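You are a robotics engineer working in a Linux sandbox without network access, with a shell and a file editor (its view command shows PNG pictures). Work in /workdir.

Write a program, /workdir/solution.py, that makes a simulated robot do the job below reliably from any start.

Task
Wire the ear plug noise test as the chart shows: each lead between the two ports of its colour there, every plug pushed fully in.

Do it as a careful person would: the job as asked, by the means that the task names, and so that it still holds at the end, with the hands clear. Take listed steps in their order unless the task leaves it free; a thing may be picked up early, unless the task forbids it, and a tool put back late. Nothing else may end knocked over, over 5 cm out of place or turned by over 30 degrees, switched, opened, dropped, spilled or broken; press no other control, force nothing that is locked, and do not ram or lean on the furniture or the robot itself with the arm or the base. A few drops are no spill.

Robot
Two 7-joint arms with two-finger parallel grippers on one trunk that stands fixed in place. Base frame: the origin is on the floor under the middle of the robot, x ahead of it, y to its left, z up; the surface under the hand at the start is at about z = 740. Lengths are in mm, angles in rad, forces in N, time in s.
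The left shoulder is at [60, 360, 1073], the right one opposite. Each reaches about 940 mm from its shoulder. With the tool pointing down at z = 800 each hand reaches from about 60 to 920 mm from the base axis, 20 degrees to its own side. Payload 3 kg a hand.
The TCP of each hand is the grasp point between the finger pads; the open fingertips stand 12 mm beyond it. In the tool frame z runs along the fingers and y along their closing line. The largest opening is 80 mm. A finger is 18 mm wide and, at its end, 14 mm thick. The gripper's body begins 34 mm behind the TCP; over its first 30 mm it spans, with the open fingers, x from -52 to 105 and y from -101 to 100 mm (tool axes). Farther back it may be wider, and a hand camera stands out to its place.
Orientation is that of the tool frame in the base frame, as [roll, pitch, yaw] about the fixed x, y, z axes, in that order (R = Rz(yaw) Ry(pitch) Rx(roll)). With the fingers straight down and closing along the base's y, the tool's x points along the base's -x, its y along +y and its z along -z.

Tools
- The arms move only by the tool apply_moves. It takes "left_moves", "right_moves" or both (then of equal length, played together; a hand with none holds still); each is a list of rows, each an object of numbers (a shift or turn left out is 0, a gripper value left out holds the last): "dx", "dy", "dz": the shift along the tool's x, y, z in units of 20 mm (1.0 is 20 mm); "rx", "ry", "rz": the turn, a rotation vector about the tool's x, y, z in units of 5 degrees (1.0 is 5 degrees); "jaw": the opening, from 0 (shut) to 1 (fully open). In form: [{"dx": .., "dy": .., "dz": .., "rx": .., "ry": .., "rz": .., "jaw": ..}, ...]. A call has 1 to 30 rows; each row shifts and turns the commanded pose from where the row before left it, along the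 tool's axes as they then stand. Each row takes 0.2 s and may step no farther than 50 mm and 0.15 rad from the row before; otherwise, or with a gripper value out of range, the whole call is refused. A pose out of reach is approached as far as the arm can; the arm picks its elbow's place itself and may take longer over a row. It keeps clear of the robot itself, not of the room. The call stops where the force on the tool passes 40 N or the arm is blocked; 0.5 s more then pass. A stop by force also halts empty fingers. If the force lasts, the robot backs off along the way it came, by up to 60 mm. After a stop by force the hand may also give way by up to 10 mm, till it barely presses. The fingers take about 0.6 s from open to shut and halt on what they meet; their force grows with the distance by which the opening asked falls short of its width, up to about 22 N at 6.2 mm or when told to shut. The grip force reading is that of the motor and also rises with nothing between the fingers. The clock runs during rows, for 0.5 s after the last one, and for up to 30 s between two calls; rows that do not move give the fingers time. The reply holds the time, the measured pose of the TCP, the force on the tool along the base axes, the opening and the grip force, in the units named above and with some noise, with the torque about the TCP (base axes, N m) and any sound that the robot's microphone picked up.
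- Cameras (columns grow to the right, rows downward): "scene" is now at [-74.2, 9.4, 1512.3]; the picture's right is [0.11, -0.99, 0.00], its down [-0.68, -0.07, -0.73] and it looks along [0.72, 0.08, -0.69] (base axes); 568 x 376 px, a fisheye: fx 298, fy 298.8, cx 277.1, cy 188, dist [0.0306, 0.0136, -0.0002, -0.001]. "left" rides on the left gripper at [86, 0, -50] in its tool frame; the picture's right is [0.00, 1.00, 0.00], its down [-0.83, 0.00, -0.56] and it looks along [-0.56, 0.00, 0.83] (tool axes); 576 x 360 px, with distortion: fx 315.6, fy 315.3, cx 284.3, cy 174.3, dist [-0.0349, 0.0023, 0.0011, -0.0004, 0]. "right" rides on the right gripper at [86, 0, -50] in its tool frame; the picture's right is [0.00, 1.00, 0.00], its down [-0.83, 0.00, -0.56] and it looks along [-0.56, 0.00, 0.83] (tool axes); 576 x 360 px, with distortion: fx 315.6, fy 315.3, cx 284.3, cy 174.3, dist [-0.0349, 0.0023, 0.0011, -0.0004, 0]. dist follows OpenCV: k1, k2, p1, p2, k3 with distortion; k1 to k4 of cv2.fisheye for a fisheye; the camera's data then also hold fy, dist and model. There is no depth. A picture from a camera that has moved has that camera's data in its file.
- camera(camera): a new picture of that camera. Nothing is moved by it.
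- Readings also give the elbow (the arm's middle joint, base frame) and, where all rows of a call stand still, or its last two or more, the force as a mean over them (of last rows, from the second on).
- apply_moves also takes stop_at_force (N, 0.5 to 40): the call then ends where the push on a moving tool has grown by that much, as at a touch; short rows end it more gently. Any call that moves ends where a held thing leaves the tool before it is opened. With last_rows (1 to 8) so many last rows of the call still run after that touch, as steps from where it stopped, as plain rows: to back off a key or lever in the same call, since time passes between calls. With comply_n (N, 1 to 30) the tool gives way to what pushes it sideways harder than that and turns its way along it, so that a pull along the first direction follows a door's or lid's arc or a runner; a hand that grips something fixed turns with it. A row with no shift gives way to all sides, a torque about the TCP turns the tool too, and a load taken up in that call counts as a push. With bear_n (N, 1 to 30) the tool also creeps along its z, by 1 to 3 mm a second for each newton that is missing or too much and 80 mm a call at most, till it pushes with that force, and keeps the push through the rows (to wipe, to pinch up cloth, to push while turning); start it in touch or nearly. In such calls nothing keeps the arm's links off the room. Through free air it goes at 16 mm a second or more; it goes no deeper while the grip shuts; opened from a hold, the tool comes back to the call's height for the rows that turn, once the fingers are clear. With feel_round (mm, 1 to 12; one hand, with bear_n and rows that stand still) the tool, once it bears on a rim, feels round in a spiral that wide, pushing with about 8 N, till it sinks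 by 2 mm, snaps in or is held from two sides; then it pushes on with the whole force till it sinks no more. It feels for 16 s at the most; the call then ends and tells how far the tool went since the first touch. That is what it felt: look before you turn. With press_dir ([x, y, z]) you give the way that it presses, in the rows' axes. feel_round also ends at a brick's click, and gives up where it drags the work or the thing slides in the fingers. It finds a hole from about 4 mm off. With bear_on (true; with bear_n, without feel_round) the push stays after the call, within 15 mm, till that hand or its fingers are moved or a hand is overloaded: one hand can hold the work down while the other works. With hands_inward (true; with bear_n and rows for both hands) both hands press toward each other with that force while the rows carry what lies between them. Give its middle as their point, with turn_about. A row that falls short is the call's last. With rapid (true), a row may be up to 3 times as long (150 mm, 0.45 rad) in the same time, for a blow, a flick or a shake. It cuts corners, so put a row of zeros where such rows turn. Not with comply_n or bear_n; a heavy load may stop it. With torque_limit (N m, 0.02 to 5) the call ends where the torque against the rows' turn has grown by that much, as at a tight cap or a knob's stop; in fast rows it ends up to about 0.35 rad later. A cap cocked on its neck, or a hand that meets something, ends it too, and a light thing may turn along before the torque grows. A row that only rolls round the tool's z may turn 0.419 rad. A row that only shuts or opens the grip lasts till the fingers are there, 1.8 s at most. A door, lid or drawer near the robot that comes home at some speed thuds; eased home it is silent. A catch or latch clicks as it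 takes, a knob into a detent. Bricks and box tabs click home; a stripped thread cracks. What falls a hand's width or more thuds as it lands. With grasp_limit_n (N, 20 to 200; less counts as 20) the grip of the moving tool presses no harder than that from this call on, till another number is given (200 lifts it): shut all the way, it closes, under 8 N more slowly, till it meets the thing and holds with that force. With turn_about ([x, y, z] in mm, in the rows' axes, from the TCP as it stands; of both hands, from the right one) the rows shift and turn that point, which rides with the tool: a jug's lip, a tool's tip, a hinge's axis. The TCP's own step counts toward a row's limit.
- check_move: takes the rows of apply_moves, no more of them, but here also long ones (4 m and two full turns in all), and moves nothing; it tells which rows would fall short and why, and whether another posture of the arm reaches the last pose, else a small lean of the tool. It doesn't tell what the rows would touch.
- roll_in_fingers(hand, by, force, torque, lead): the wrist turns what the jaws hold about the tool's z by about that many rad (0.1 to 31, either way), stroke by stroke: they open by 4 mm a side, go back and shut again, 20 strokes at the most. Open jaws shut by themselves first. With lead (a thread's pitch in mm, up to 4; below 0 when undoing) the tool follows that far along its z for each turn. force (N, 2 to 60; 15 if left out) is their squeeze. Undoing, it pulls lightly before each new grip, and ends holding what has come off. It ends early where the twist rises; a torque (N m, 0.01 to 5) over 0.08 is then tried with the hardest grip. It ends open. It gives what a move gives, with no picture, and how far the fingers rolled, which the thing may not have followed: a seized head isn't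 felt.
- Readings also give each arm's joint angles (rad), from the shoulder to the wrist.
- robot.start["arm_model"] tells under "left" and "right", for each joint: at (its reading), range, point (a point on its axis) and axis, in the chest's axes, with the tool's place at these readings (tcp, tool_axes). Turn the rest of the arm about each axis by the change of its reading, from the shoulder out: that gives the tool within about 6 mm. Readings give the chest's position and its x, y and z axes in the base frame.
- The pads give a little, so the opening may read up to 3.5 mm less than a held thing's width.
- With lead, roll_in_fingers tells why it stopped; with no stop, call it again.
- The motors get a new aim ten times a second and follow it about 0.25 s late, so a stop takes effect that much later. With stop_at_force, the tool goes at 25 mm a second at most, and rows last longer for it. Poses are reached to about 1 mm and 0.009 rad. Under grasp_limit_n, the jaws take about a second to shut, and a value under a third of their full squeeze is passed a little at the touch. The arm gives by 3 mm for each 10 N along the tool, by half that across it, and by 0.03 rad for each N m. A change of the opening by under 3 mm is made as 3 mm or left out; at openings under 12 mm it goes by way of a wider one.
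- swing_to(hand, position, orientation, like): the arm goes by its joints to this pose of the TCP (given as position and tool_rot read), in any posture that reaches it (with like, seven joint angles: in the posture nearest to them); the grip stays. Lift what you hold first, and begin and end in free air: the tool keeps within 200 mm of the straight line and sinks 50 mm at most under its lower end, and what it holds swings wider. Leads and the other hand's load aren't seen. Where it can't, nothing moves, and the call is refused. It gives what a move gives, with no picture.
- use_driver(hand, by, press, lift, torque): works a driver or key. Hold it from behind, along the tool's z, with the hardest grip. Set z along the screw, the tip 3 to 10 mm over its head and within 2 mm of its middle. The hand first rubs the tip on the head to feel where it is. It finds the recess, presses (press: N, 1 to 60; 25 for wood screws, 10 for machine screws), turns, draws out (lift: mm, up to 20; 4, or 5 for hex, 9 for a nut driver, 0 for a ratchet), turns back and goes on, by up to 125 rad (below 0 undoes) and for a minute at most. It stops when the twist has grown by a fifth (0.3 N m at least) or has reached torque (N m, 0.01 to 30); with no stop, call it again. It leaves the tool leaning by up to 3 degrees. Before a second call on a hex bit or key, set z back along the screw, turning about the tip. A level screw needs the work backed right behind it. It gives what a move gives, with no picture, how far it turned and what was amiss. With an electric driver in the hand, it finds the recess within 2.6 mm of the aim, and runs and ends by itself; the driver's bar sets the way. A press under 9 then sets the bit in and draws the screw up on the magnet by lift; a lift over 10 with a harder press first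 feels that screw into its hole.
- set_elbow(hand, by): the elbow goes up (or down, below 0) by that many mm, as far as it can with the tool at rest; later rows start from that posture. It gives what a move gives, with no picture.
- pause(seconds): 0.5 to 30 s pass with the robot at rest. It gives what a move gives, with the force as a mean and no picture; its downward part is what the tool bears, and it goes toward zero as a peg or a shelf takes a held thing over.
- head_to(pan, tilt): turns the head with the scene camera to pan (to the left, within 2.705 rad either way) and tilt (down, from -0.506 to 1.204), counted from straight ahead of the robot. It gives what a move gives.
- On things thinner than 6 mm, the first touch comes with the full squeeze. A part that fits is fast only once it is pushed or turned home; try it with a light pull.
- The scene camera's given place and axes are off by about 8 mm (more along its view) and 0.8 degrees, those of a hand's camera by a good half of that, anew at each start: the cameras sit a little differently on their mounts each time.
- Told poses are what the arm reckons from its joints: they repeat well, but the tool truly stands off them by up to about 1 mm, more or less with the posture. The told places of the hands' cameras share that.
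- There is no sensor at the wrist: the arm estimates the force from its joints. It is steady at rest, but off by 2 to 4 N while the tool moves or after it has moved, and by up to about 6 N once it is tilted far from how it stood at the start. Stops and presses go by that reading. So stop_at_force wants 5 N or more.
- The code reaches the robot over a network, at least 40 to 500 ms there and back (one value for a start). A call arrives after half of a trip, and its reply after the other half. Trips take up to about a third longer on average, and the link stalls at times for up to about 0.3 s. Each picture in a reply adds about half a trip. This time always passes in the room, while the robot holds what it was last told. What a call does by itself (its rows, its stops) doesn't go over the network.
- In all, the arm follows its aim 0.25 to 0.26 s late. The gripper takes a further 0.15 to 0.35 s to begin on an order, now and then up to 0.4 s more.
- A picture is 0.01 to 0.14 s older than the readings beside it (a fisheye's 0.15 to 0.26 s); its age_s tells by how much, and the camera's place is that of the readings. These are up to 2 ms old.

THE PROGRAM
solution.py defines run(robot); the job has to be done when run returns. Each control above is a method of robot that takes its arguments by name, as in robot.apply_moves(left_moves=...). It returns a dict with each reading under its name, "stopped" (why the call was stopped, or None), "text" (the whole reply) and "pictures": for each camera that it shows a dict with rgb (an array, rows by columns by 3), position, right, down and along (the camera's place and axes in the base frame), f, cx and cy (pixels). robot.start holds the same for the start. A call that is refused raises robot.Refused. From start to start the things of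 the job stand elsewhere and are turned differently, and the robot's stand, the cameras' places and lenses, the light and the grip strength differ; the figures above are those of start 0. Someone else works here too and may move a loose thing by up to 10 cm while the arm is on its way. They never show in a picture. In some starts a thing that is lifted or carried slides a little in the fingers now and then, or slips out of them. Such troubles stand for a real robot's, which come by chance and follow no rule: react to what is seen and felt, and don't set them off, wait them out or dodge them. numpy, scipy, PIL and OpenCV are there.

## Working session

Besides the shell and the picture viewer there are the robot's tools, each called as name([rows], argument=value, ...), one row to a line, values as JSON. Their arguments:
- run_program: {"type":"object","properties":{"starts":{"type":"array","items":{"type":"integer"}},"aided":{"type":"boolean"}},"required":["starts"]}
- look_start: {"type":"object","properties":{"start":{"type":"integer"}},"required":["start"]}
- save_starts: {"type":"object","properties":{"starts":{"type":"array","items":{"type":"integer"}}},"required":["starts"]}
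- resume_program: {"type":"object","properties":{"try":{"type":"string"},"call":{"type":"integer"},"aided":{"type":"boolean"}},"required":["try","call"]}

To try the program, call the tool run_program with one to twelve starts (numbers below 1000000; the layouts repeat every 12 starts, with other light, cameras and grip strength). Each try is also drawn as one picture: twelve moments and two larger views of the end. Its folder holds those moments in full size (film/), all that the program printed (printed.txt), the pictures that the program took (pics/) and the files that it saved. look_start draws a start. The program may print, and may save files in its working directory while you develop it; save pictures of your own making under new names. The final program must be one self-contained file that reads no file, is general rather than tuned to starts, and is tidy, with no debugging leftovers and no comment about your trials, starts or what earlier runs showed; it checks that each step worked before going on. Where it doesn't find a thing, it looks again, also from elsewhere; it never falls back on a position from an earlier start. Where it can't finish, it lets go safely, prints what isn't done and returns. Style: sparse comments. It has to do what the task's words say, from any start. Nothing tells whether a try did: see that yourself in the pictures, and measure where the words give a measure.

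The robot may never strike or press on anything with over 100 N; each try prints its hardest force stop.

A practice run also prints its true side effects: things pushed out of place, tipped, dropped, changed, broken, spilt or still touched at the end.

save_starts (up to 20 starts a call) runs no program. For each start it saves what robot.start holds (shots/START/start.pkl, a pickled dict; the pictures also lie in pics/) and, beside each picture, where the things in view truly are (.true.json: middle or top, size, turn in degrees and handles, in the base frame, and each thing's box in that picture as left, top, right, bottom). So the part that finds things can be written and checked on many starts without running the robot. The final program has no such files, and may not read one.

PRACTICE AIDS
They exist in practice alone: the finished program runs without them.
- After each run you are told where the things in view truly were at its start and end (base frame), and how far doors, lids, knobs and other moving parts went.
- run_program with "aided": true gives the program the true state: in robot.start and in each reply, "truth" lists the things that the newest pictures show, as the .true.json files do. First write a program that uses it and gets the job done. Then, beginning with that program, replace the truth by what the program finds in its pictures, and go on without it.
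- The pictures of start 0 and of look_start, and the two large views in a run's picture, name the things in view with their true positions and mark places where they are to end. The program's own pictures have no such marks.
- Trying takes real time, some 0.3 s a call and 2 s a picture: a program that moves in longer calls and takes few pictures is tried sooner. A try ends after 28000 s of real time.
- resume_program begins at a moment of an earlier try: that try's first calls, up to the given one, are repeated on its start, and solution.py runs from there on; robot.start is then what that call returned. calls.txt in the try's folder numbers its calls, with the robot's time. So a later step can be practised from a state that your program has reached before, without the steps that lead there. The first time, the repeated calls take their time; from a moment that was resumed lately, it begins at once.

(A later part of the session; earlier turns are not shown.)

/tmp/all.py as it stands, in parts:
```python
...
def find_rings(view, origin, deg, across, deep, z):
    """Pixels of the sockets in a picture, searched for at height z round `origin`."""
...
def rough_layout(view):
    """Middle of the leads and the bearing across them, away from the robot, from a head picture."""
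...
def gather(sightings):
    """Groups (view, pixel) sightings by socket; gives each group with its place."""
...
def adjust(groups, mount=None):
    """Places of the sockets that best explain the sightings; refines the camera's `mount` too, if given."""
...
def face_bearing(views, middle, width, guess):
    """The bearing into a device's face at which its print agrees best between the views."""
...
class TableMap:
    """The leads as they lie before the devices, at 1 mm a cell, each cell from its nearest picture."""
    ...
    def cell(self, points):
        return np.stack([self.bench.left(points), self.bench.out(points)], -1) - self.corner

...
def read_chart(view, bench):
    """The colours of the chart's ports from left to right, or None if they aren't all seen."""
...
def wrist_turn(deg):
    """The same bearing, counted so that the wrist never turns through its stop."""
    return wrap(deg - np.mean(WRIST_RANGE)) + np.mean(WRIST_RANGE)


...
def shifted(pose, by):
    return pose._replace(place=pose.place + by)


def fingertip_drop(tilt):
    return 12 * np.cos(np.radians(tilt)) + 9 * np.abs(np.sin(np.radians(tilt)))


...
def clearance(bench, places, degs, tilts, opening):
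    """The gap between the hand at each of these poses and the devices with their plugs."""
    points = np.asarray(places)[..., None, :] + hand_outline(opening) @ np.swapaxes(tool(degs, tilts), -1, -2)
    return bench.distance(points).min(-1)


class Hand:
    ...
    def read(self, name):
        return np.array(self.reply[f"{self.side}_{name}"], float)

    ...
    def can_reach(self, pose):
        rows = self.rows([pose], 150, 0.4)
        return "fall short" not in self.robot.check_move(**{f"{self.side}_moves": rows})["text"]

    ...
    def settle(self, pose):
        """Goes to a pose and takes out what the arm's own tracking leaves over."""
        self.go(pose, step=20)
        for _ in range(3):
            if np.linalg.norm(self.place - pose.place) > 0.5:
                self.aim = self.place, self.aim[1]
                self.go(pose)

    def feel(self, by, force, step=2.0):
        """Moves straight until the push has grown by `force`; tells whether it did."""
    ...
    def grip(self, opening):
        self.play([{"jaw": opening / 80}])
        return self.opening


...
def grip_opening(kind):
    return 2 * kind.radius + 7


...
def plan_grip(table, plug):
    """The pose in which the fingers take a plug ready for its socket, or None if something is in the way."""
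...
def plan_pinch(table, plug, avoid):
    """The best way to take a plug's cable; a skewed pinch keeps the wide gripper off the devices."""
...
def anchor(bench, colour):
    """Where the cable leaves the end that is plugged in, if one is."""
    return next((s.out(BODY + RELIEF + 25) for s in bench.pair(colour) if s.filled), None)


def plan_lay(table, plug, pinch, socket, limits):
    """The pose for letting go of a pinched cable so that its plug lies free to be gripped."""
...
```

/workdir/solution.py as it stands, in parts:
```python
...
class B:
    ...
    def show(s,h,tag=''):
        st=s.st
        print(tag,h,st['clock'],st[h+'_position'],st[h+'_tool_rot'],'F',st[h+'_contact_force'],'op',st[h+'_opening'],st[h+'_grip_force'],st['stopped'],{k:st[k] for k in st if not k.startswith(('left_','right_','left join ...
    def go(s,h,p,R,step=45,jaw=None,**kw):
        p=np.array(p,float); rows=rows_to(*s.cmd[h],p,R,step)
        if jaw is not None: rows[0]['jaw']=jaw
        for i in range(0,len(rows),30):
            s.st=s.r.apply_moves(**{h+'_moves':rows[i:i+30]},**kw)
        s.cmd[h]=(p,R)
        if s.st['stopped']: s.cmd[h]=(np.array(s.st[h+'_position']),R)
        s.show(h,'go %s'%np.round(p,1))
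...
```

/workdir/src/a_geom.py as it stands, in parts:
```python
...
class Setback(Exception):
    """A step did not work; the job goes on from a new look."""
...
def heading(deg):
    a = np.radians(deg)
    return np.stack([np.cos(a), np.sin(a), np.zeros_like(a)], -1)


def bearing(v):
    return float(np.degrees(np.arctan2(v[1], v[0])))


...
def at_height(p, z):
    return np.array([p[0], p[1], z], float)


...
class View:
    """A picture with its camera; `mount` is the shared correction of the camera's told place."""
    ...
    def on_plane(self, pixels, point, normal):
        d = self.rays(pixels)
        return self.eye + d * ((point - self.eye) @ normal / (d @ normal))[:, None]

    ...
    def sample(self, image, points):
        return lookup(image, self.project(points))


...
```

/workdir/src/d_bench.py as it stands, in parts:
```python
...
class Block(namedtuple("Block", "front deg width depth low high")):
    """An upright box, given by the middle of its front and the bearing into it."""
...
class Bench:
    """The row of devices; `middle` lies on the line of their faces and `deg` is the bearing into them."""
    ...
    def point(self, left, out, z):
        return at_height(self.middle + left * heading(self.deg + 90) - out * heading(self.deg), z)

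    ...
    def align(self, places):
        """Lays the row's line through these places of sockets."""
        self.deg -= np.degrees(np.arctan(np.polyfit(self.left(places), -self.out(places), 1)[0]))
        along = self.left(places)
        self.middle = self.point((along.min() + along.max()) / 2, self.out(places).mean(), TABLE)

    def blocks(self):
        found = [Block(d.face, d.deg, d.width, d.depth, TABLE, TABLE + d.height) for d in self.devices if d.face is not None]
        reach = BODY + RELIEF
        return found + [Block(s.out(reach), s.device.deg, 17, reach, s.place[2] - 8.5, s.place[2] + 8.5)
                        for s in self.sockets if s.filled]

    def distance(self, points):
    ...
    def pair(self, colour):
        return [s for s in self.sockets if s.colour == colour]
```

View /workdir/dev/m1.png

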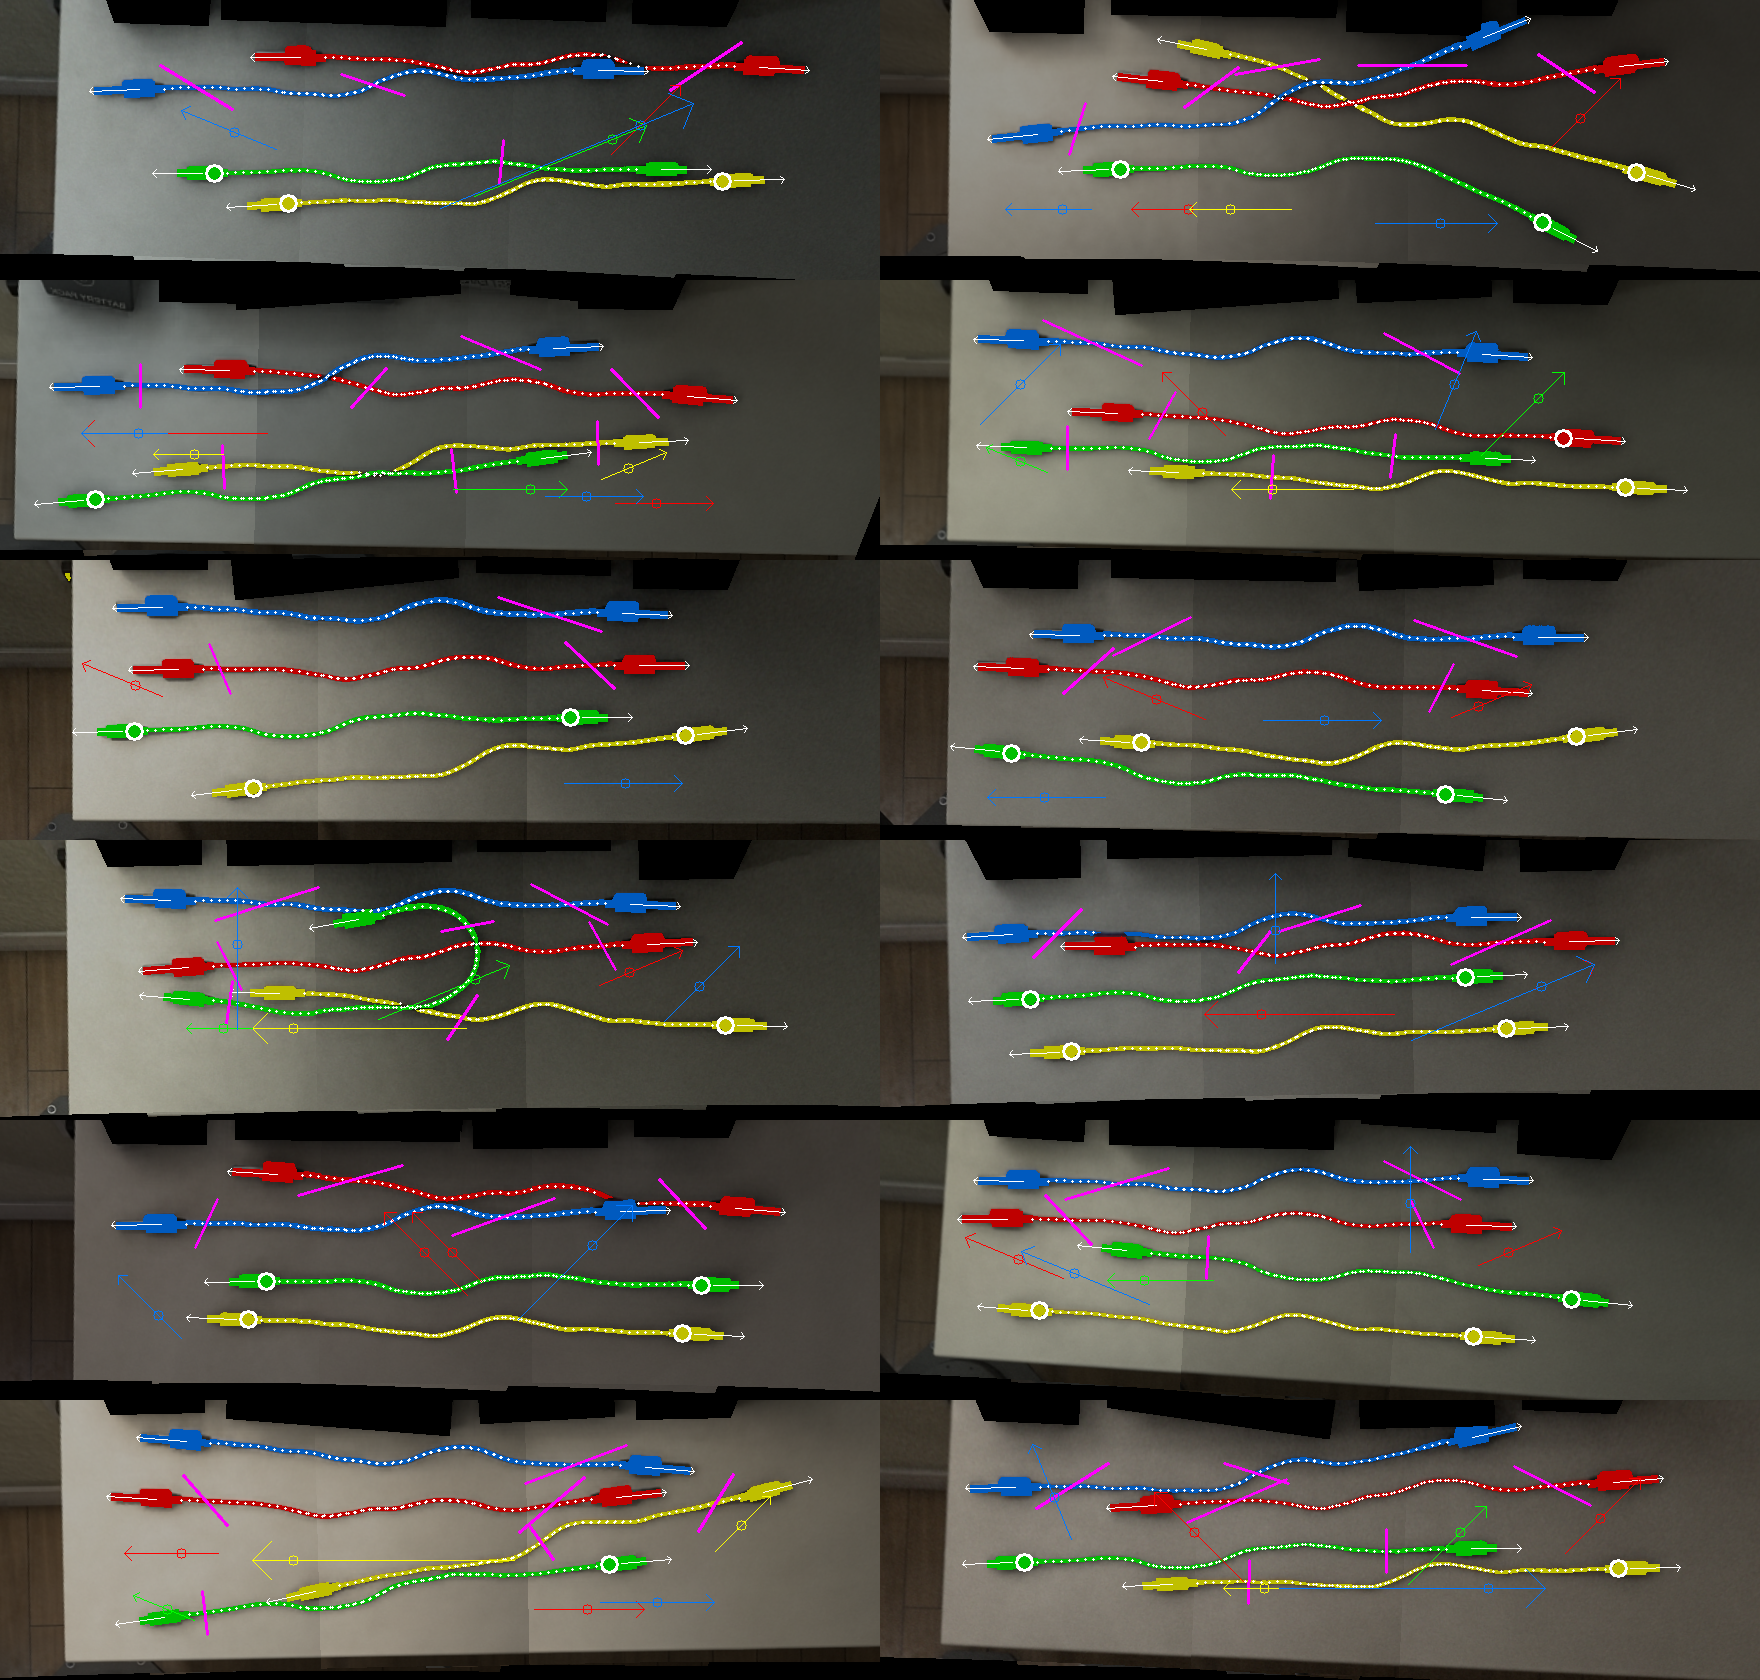

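```bash
cd /workdir; python3 - <<'EOF'
s=open('src/d_bench.py').read()
s=s.replace('''        reach = BODY + RELIEF
        return found + [''','''        chart, reach = Block(self.point(0, -95, TABLE), self.deg, 700, 100, TABLE, TABLE + 400), BODY + RELIEF
        return found + [chart] + [''').replace('''
                        for s in self.sockets if s.filled]''','''
                                  for s in self.sockets if s.filled]''')
open('src/d_bench.py','w').write(s)
EOF
cat > src/i_job.py <<'EOF'


class Job:
    def __init__(self, robot):
        self.robot, self.hand = robot, Hand(robot, "left")
        self.mount = np.zeros(6)
        self.bench = self.table = self.limits = None
        self.failures, self.pinched = Counter(), []

    def picture(self, camera="left"):
        pic = self.robot.camera(camera=camera)["pictures"][camera]
        self.shots = getattr(self, 'shots', 0) + 1; log('  picture', self.shots, camera, 'mount', self.mount.tolist(), quiet=True)  #DBG
        return View(pic, self.mount if camera == "left" else np.zeros(6))

    def clear_way(self, *poses):
        shares = np.linspace(0, 1, 12)
        for a, b in zip(poses, poses[1:]):
            degs = wrist_turn(a.deg) + shares * (wrist_turn(b.deg) - wrist_turn(a.deg))
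            places = a.place + np.outer(shares, b.place - a.place)
            if clearance(self.bench, places, degs, a.tilt + shares * (b.tilt - a.tilt), 80).min() < 25:
                return False
        return True

    def travel(self, goal, opening=None):
        """Takes the empty hand to a pose, over the devices if the straight way isn't clear."""
        here, way = self.hand.pose, []
        if here.place[2] < TABLE + 100:
            here = shifted(here, UP * (TABLE + 100 - here.place[2]))
            self.hand.go(here)
        if not self.clear_way(here, goal):
            way = [p._replace(place=at_height(p.place, max(p.place[2], TABLE + 200))) for p in (here, goal)]
        self.hand.go(*way, goal, opening=opening)

    def look(self, pose, opening=None):
        self.travel(pose, opening)
        return self.picture()

    def find_leads(self):
        Hand(self.robot, "right").go(Pose(np.array([220.0, -380.0, TABLE + 440]), 0.0, 0.0))
        self.hand.go(Pose(np.array([400.0, 380.0, TABLE + 410]), 0.0, 0.0))
        for pan, tilt in ((0.2, 0.8), (0.0, 0.9), (0.5, 0.8), (-0.4, 0.8)):
            self.robot.head_to(pan=pan, tilt=tilt)
            self.robot.pause(seconds=0.5)
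            layout = rough_layout(self.picture("scene"))
            if layout:
                self.bench = Bench(layout[0] + 100 * heading(layout[1]), layout[1])
                return
        raise Setback("the leads were not found")

    def overview(self, out=165, shift=0):
        lefts = np.array([-220, 0, 220]) + shift
        lefts = lefts[::-1] if self.bench.left(self.hand.place) > 0 else lefts
        return [self.look(Pose(self.bench.point(left, out, TABLE + 280), self.bench.deg, -12.0)) for left in lefts]

    def rings(self, view, least):
        found = find_rings(view, self.bench.middle, self.bench.deg, 440, 130, TABLE + SOCKET_HEIGHT)
        return [(view, pixel) for pixel, likeness, score in found if likeness > 0.85 and score > least]

    def find_row(self):
        """Lays the row's line through the sockets seen from above; gives the pictures."""
        for out in (165, 215, 115):
            views = self.overview(out)
            places = [v.on_plane(pixel, UP * (TABLE + SOCKET_HEIGHT), UP)[0] for view in views for v, pixel in self.rings(view, 0.5)]
            if len(places) >= 4:
                self.bench.middle = self.bench.point(0, np.median(self.bench.out(np.array(places))), TABLE)
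                return views
        raise Setback("the devices were not found")

    def find_sockets(self, views=(), calibrate=False):
        """Places each device that has a free socket; the same sightings tell how the camera sits."""
        bench, free = self.bench, [s for s in self.bench.sockets if not s.filled]
        close, sightings = [], []
        for swing, back, z in ((20, 125, 125), (-12, 150, 150), (5, 110, 110)):
            for i, left in enumerate(np.linspace(285, -285, 6) * np.sign(bench.left(self.hand.place))):
                deg = bench.deg + swing * (-1) ** i
                close.append(self.look(Pose(bench.point(left, 0, TABLE + z) - back * heading(deg), deg, 25.0), 80))
                sightings += self.rings(close[-1], 0.72)
            extra = [s for view in views for s in self.rings(view, 0.72)]
            for _ in range(2):
                groups = sorted(gather(sightings + extra), key=lambda g: -len(g[0]))[:len(free)]
                groups.sort(key=lambda g: -bench.left(g[1]))
                places = adjust(groups, self.mount if calibrate and len(groups) > 5 else None) if groups else []
            log('sockets', [len(g[0]) for g in groups], 'mount', self.mount[:3], np.degrees(self.mount[3:]) * 10)  #DBG
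            if len(places) == len(free) and self.place_devices(dict(zip(free, places)), close):
                return
        raise Setback("not all sockets were found")

    def place_devices(self, places, views):
        poses = {}
        for device in {s.device for s in places}:
            sockets = [s for s in device.sockets if s in places]
            found, offsets = np.array([places[s] for s in sockets]), np.array([s.offset for s in sockets], float)
            if len(sockets) > 1:
                deg = bearing(found[0] - found[-1]) - 90
            else:
                deg = face_bearing(views, found[0], 90, self.bench.deg)
            faces = found - np.outer(offsets, heading(deg + 90))
            if np.abs(faces - faces.mean(0)).max() > 2.5 or abs(faces[0, 2] - TABLE - SOCKET_HEIGHT) > 3:
                return False
            poses[device] = faces.mean(0), deg
        for device, pose in poses.items():
            device.face, device.deg = pose
            log(' ', device.name, device.face, '%.1f' % device.deg)  #DBG
        return True

    def find_colours(self):
        for left, z, tilt in ((-20, 270, 52.0), (60, 290, 48.0), (-90, 290, 48.0), (0, 330, 42.0)):
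            colours = read_chart(self.look(Pose(self.bench.point(left, 130, TABLE + z), self.bench.deg, tilt), 80), self.bench)
            if colours:
                for socket, colour in zip(self.bench.sockets, colours):
                    socket.colour = colour
                return
        raise Setback("the chart could not be read")

    def prepare(self):
        self.find_leads()
        self.find_sockets(self.find_row(), calibrate=True)
        self.bench.align(np.array([s.place for s in self.bench.sockets]))
        self.find_colours()

    def survey(self, **where):
        bench = self.bench
        self.table = TableMap(self.overview(**where), bench)
        if self.limits is None:
            known = np.vstack([p.cable for p in self.table.plugs] + [p.middle for p in self.table.plugs] + [s.place for s in bench.sockets])
            spots = np.column_stack([bench.left(known), bench.out(known)])
            self.limits = spots.min(0) - 15, spots.max(0) + 10

    def socket_for(self, plug):
        free = [s for s in self.bench.pair(plug.colour) if not s.filled]
        mates = [p for p in self.table.plugs if p.colour == plug.colour and p is not plug]
        if len(free) == 2 and mates:
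            return free[int(self.bench.left(plug.middle) < self.bench.left(mates[0].middle))]
        return min(free, key=lambda s: np.linalg.norm(s.place - plug.middle))

    def choose(self):
        """The plug to go on with: inner leads first, since finished leads arch over the rest."""
        bench, options = self.bench, []
        for plug in self.table.plugs:
            lead = np.vstack([p.cable for p in self.table.plugs if p.colour == plug.colour])
            cost = bench.out(lead).mean() / 30 if anchor(bench, plug.colour) is None else -5
            cost += self.failures[self.socket_for(plug)]
            step = plan_grip(self.table, plug)
            if step is None or not self.hand.can_reach(step):
                step = plan_pinch(self.table, plug, self.pinched)
                if step is None:
                    continue
                cost += 0.5 + step.cost / 2
            options.append((cost, plug, step))
        log('options', [(p.colour, round(float(bench.left(p.middle))), round(float(bench.out(p.middle))), round(p.deg), round(float(p.score), 2)) for p in self.table.plugs], [(p.colour, round(float(c), 1), type(s).__name__) for c, p, s in options])  #DBG
        return min(options, key=lambda o: o[0])[1:] if options else None

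    def look_closer(self, plug, step):
        """Looks down on the plug and on where the fingers are to go; gives the plug as it lies now."""
        pose = step if isinstance(step, Pose) else step.pose
        spot = (plug.middle + 2 * pose.place) / 3
        for height in range(110, 260, 15):
            above = Pose(at_height(spot + (105 - 0.55 * (height + 25)) * heading(pose.deg) - 12 * heading(pose.deg), TABLE + height), pose.deg, 10.0)
            if clearance(self.bench, *above, 80) > 25:
                break
        self.table = TableMap(self.table.views + [self.look(above, 80)], self.bench)
        near = [p for p in self.table.plugs if p.colour == plug.colour and np.linalg.norm(p.middle - plug.middle) < 12]
        dump(self, 'close')  #DBG
        if not near:
            raise Setback(f"the {plug.colour} plug is not where it was")
        return near[0]

    def reach_down(self, pose, opening):
        """Sets the open fingertips on the table."""
        hand = self.hand
        height = next((h for h in range(45, 200, 15) if clearance(self.bench, pose.place + h * UP, *pose[1:], 80) > 25), 200)
        self.travel(shifted(pose, max(height, 90) * UP), opening)
        hand.go(shifted(pose, height * UP))
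        blocked = hand.feel((22 - height) * UP, 9, step=10)
        if not blocked:
            hand.settle(shifted(pose, 20 * UP))
            hand.feel(-23 * UP, 6)
        log('  down: off', hand.place - pose.place)  #DBG
        if hand.place[2] > pose.place[2] + 2.6:
            raise Setback("the fingers met something above the table")

    def carry(self, way, colour, slack=CABLE_LENGTH - 65):
        """Follows poses with a lead in hand, cutting corners that its plugged end would not allow."""
        fixed, last, poses = anchor(self.bench, colour), self.hand.pose, []
        for pose in way:
            parts = int(np.linalg.norm(pose.place - last.place) / 25) + 1
            for f in np.arange(1, parts + 1) / parts:
                place = last.place + f * (pose.place - last.place)
                if fixed is not None:
                    tether = max(slack, np.linalg.norm(self.hand.place - fixed))
                    flat = at_height(place - fixed, 0)
                    allowed = np.sqrt(max(tether**2 - (place[2] - fixed[2]) ** 2, 1))
                    place = place - flat * max(0, 1 - allowed / (np.linalg.norm(flat) + 1e-6))
                poses.append(Pose(place, wrist_turn(last.deg) + f * (wrist_turn(pose.deg) - wrist_turn(last.deg)),
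                                  last.tilt + f * (pose.tilt - last.tilt)))
            last = pose
        self.hand.go(*poses, way[-1], step=26)

    def lane(self, start, goal, colour, least):
        """Poses from `start` to `goal` that keep off the faces and go round the leads already in place."""
        bench = self.bench
        ends = bench.left(start.place), bench.left(goal.place)
        if any(s.filled and s.colour != colour and min(ends) < bench.left(s.place) < max(ends) for s in bench.sockets):
            least = max(least, 190)
        least += max(bench.out(d.face) for d in bench.devices)
        return [start] + [p._replace(place=bench.point(bench.left(p.place), max(least, bench.out(p.place)), p.place[2]))
                          for p in (start, goal)] + [goal]

    def fetch(self, plug, pinch):
        """Lifts a plug by its cable and lays it where it can be gripped."""
        hand, bench, kind = self.hand, self.bench, self.socket_for(plug).kind
        self.pinched.append(pinch.pose.place)
        lay = plan_lay(self.table, plug, pinch, self.socket_for(plug), self.limits)
        if lay is None:
            raise Setback(f"there is no room to lay the {plug.colour} plug")
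        log('  pinch', bench.left(pinch.pose.place).round(), bench.out(pinch.pose.place).round(), pinch)  #DBG
        self.reach_down(pinch.pose, pinch.opening)
        if not 0.8 < hand.grip(0) < 5:
            raise Setback(f"the {plug.colour} cable was not caught")
        hanging = pinch.overhang + RELIEF + BODY + kind.pin
        height = 35 + hanging * min(0.45 + pinch.overhang / 250, 0.95)
        if anchor(bench, plug.colour) is not None:
            height = min(height, 0.6 * (CABLE_LENGTH - pinch.overhang - 65))
        outward = -heading(bench.deg) * np.clip(110 - bench.out(hand.place), 0, 60)
        ahead = heading(lay.deg + 180 * (not pinch.forward)) * (0.45 * pinch.overhang + 10)
        way = self.lane(shifted(hand.pose, outward + height * UP), shifted(lay, ahead + height * UP), plug.colour, 125)
        self.carry([shifted(hand.pose, 0.6 * outward + 25 * UP)] + way, plug.colour, CABLE_LENGTH - pinch.overhang - 55)
        self.picture()  #DBG
        hand.go(shifted(lay, 0.25 * ahead + 22 * UP), step=12)
        hand.feel(lay.place - hand.pose.place, 8, step=5)
        hand.grip(16)

    def aim_at(self, socket, view):
        """Corrects the socket's place from a picture; tells whether the socket was seen."""
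        deg = socket.device.deg
        for pixel, likeness, score in find_rings(view, socket.place, deg, 14, 22, socket.place[2]):
            off = view.on_plane(pixel, socket.place, heading(deg))[0] - socket.place
            log('  ring off left %.2f up %.2f like %.2f score %.2f' % (off @ heading(deg + 90), off[2], likeness, score))  #DBG
            if likeness > 0.75 and np.linalg.norm(off) < 4:
                socket.device.face = socket.device.face + off
                return True
        return False

    def plug_in(self, plug, pose):
        hand, socket = self.hand, self.socket_for(plug)
        kind, device = socket.kind, socket.device
        log('  grip', plug.colour, pose, '->', socket.name)  #DBG
        self.reach_down(pose, grip_opening(kind))
        if not -3.6 < hand.grip(0) - 2 * kind.radius < 0.8:
            raise Setback(f"the {plug.colour} plug was not caught")
        self.picture()  #DBG
        drop, inward = fingertip_drop(GRIP_TILT) - kind.radius, heading(device.deg)

        def at(depth, lift=0.0):
            return Pose(socket.out(GRIP_BACK + kind.pin - depth) + (drop + lift) * UP, device.deg, GRIP_TILT)

        lifted = shifted(hand.pose, 80 * UP - 10 * heading(plug.deg))
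        self.carry(self.lane(lifted, at(kind.pin - 80, 45), plug.colour, 125) + [at(kind.pin - 80, 30)], plug.colour)
        self.aim_at(socket, self.picture())
        hand.go(at(-14), step=20)
        for lift in (0, 1.6, -1.6, 3.2, -3.2):
            hand.settle(at(-4, lift))
            hand.feel(11 * inward, 6, step=1)
            depth = (hand.place - at(0).place) @ inward
            log('  poke', lift, 'depth %.1f side %.1f up %.1f' % (depth, (hand.place - at(0).place) @ heading(device.deg + 90), (hand.place - at(0).place)[2]))  #DBG
            if depth > 3:
                break
        else:
            self.picture()  #DBG
            hand.go(at(-40))
            hand.go(at(-40, -25))
            raise Setback(f"the {plug.colour} plug missed the {socket.name}")
        for extra in (4, 7, 10):
            hand.feel(((at(kind.pin + extra).place - hand.pose.place) @ inward) * inward, 22, step=2)
            log('  push depth %.1f' % ((hand.place - at(kind.pin).place) @ inward), hand.reply.get('heard'), 'F %.1f' % (hand.read('contact_force') @ inward))  #DBG
            if "snap" in str(hand.reply.get("heard")):
                socket.filled = True
                break
        hand.grip(grip_opening(kind) + 4)
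        hand.aim = hand.place, hand.aim[1]
        hand.go(at(kind.pin - 18, 28), at(kind.pin - 45, 70), step=15)
        self.picture()  #DBG
        if not socket.filled:
            raise Setback(f"the {plug.colour} plug did not seat in the {socket.name}")

    def work(self):
        self.prepare()
        for _ in range(26):
            if all(s.filled for s in self.bench.sockets):
                return
            self.survey()
            dump(self, 'survey')  #DBG
            choice = self.choose()
            if choice is None:
                return
            socket = self.socket_for(choice[0])
            try:
                plug = self.look_closer(*choice)
                pose = plan_grip(self.table, plug)
                pinch = plan_pinch(self.table, plug, self.pinched)
                if pose is not None and self.hand.can_reach(pose):
                    self.plug_in(plug, pose)
                elif pinch is not None:
                    self.fetch(plug, pinch)
                else:
                    raise Setback(f"the {plug.colour} lead is out of the fingers' reach")
            except Setback as trouble:
                print("Setback:", trouble)
                log('SETBACK', trouble)  #DBG
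                self.picture()  #DBG
                self.failures[socket] += 1
                self.hand.grip(max(self.hand.opening, 8) + 8)


def run(robot):
    job = Job(robot)
    job.work()
    job.survey(); dump(job, 'end')  #DBG
    print("filled", [s.filled for s in job.bench.sockets])
def dump(job, tag):  #DBG
    M = job.table; im = np.zeros(M.points.shape, np.float32)  #DBG
    for i, v in enumerate(M.views): im[M.source == i] = v.sample(v.rgb, M.points[M.source == i])  #DBG
    im = np.ascontiguousarray(np.clip(im, 0, 255).astype(np.uint8)); I = lambda p: tuple(int(round(x)) for x in M.cell(p))  #DBG
    for p in M.plugs:  #DBG
        cv2.arrowedLine(im, I(p.middle), I(p.middle + 50 * heading(p.deg)), (255, 255, 255), 1)  #DBG
        for q in p.cable[::3]: cv2.circle(im, I(q), 1, (255, 255, 255), -1)  #DBG
    job.dumps = getattr(job, 'dumps', 0) + 1; name = 'map%02d_%s' % (job.dumps, tag); cv2.putText(im, name, (90, 30), 0, 0.7, (255, 0, 255), 2)  #DBG
    cv2.imwrite(name + '.jpg', im[:340, 80:1000, ::-1]); log('MAP', name, 'clock', job.hand.reply['clock'])  #DBG
EOF
cat > dev/build.py <<'EOF'
import glob,sys
src=''.join(open(f).read() for f in sorted(glob.glob('/workdir/src/*.py')))
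if 'final' in sys.argv: src=''.join(l for l in src.splitlines(True) if '#DBG' not in l)
compile(src,'solution.py','exec')
open('/workdir/solution.py','w').write(src); print(len(src.splitlines()),'lines')
EOF
python3 dev/build.py
```

```text
1090 lines
```

run_program(starts=[5])

```text
start 5: the program crashed; ended at 488 s after 371 calls; force stops 2, the hardest at 40 N; side effects: none; picture: runs/013_start5/film.png
truly, at the start (base frame, mm): yellow lead middle [578.0, 261.0, 743.0]; yellow plug middle [754.0, 411.0, 746.0], turned -51.0 degrees; yellow plug middle [416.0, 95.0, 746.0], turned 134.0 degrees; blue lead middle [620.0, 146.0, 743.0]; blue plug middle [792.0, 312.0, 747.0], turned 134.0 degrees; blue plug middle [448.0, -23.0, 747.0], turned -45.0 degrees; red lead middle [550.0, 137.0, 743.0]; red plug middle [715.0, 312.0, 747.0], turned 133.0 degrees; red plug middle [386.0, -37.0, 747.0], turned -20.0 degrees; green lead middle [466.0, 190.0, 743.0]; green plug middle [617.0, 363.0, 746.0], turned -41.0 degrees; green plug middle [318.0, 14.0, 746.0], turned 140.0 degrees; battery pack middle [497.0, -120.0, 784.0], turned -130.0 degrees; level meter middle [638.0, 5.0, 799.0], turned -135.0 degrees; wiring chart middle [775.0, -24.0, 934.0], turned -135.0 degrees
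truly, at the end (base frame, mm): yellow lead middle [672.0, 272.0, 758.0]; yellow plug middle [845.0, 293.0, 780.0], turned 37.0 degrees; yellow plug middle [646.0, 107.0, 780.0], turned -149.0 degrees; blue lead middle [397.0, 190.0, 650.0]; blue plug middle [528.0, 110.0, 748.0], turned -113.0 degrees; red lead middle [525.0, 207.0, 748.0]; red plug middle [673.0, 293.0, 748.0], turned 76.0 degrees; red plug middle [579.0, 28.0, 780.0], turned 45.0 degrees; green lead middle [442.0, 61.0, 758.0]; green plug middle [535.0, -2.0, 780.0], turned 50.0 degrees; green plug middle [445.0, -77.0, 780.0], turned 50.0 degrees; test ear block middle [774.0, 152.0, 787.0], turned -139.0 degrees; tone speaker middle [888.0, 247.0, 816.0], turned -137.0 degrees; level meter middle [639.0, 5.0, 799.0], turned -135.0 degrees; wiring chart middle [775.0, -24.0, 934.0], turned -135.0 degrees; battery pack middle [499.0, -122.0, 784.0], turned -130.0 degrees
Setback: the hand did not get to where it was sent
Traceback (most recent call last):
  File "solution.py", line 1079, in run
    job.work()
    ~~~~~~~~^^
  File "solution.py", line 1053, in work
    self.survey()
    ~~~~~~~~~~~^^
  File "solution.py", line 885, in survey
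    self.table = TableMap(self.overview(**where), bench)
                          ~~~~~~~~~~~~~^^^^^^^^^
  File "solution.py", line 815, in overview
    return [self.look(Pose(self.bench.point(left, out, TABLE + 280), self.bench.deg, -12.0)) for left in lefts]
            ~~~~~~~~~^^^^^^^^^^^^^^^^^^^^^^^^^^^^^^^^^^^^^^^^^^^^^^^^^^^^^^^^^^^^^^^^^^^^^^^
  File "solution.py", line 797, in look
    self.travel(pose, opening)
    ~~~~~~~~~~~^^^^^^^^^^^^^^^
  File "solution.py", line 791, in travel
    self.hand.go(here)
    ~~~~~~~~~~~~^^^^^^
  File "solution.py", line 624, in go
    raise Setback("the hand did not get to where it was sent")
<run_path>.Setback: the hand did not get to where it was sent
```

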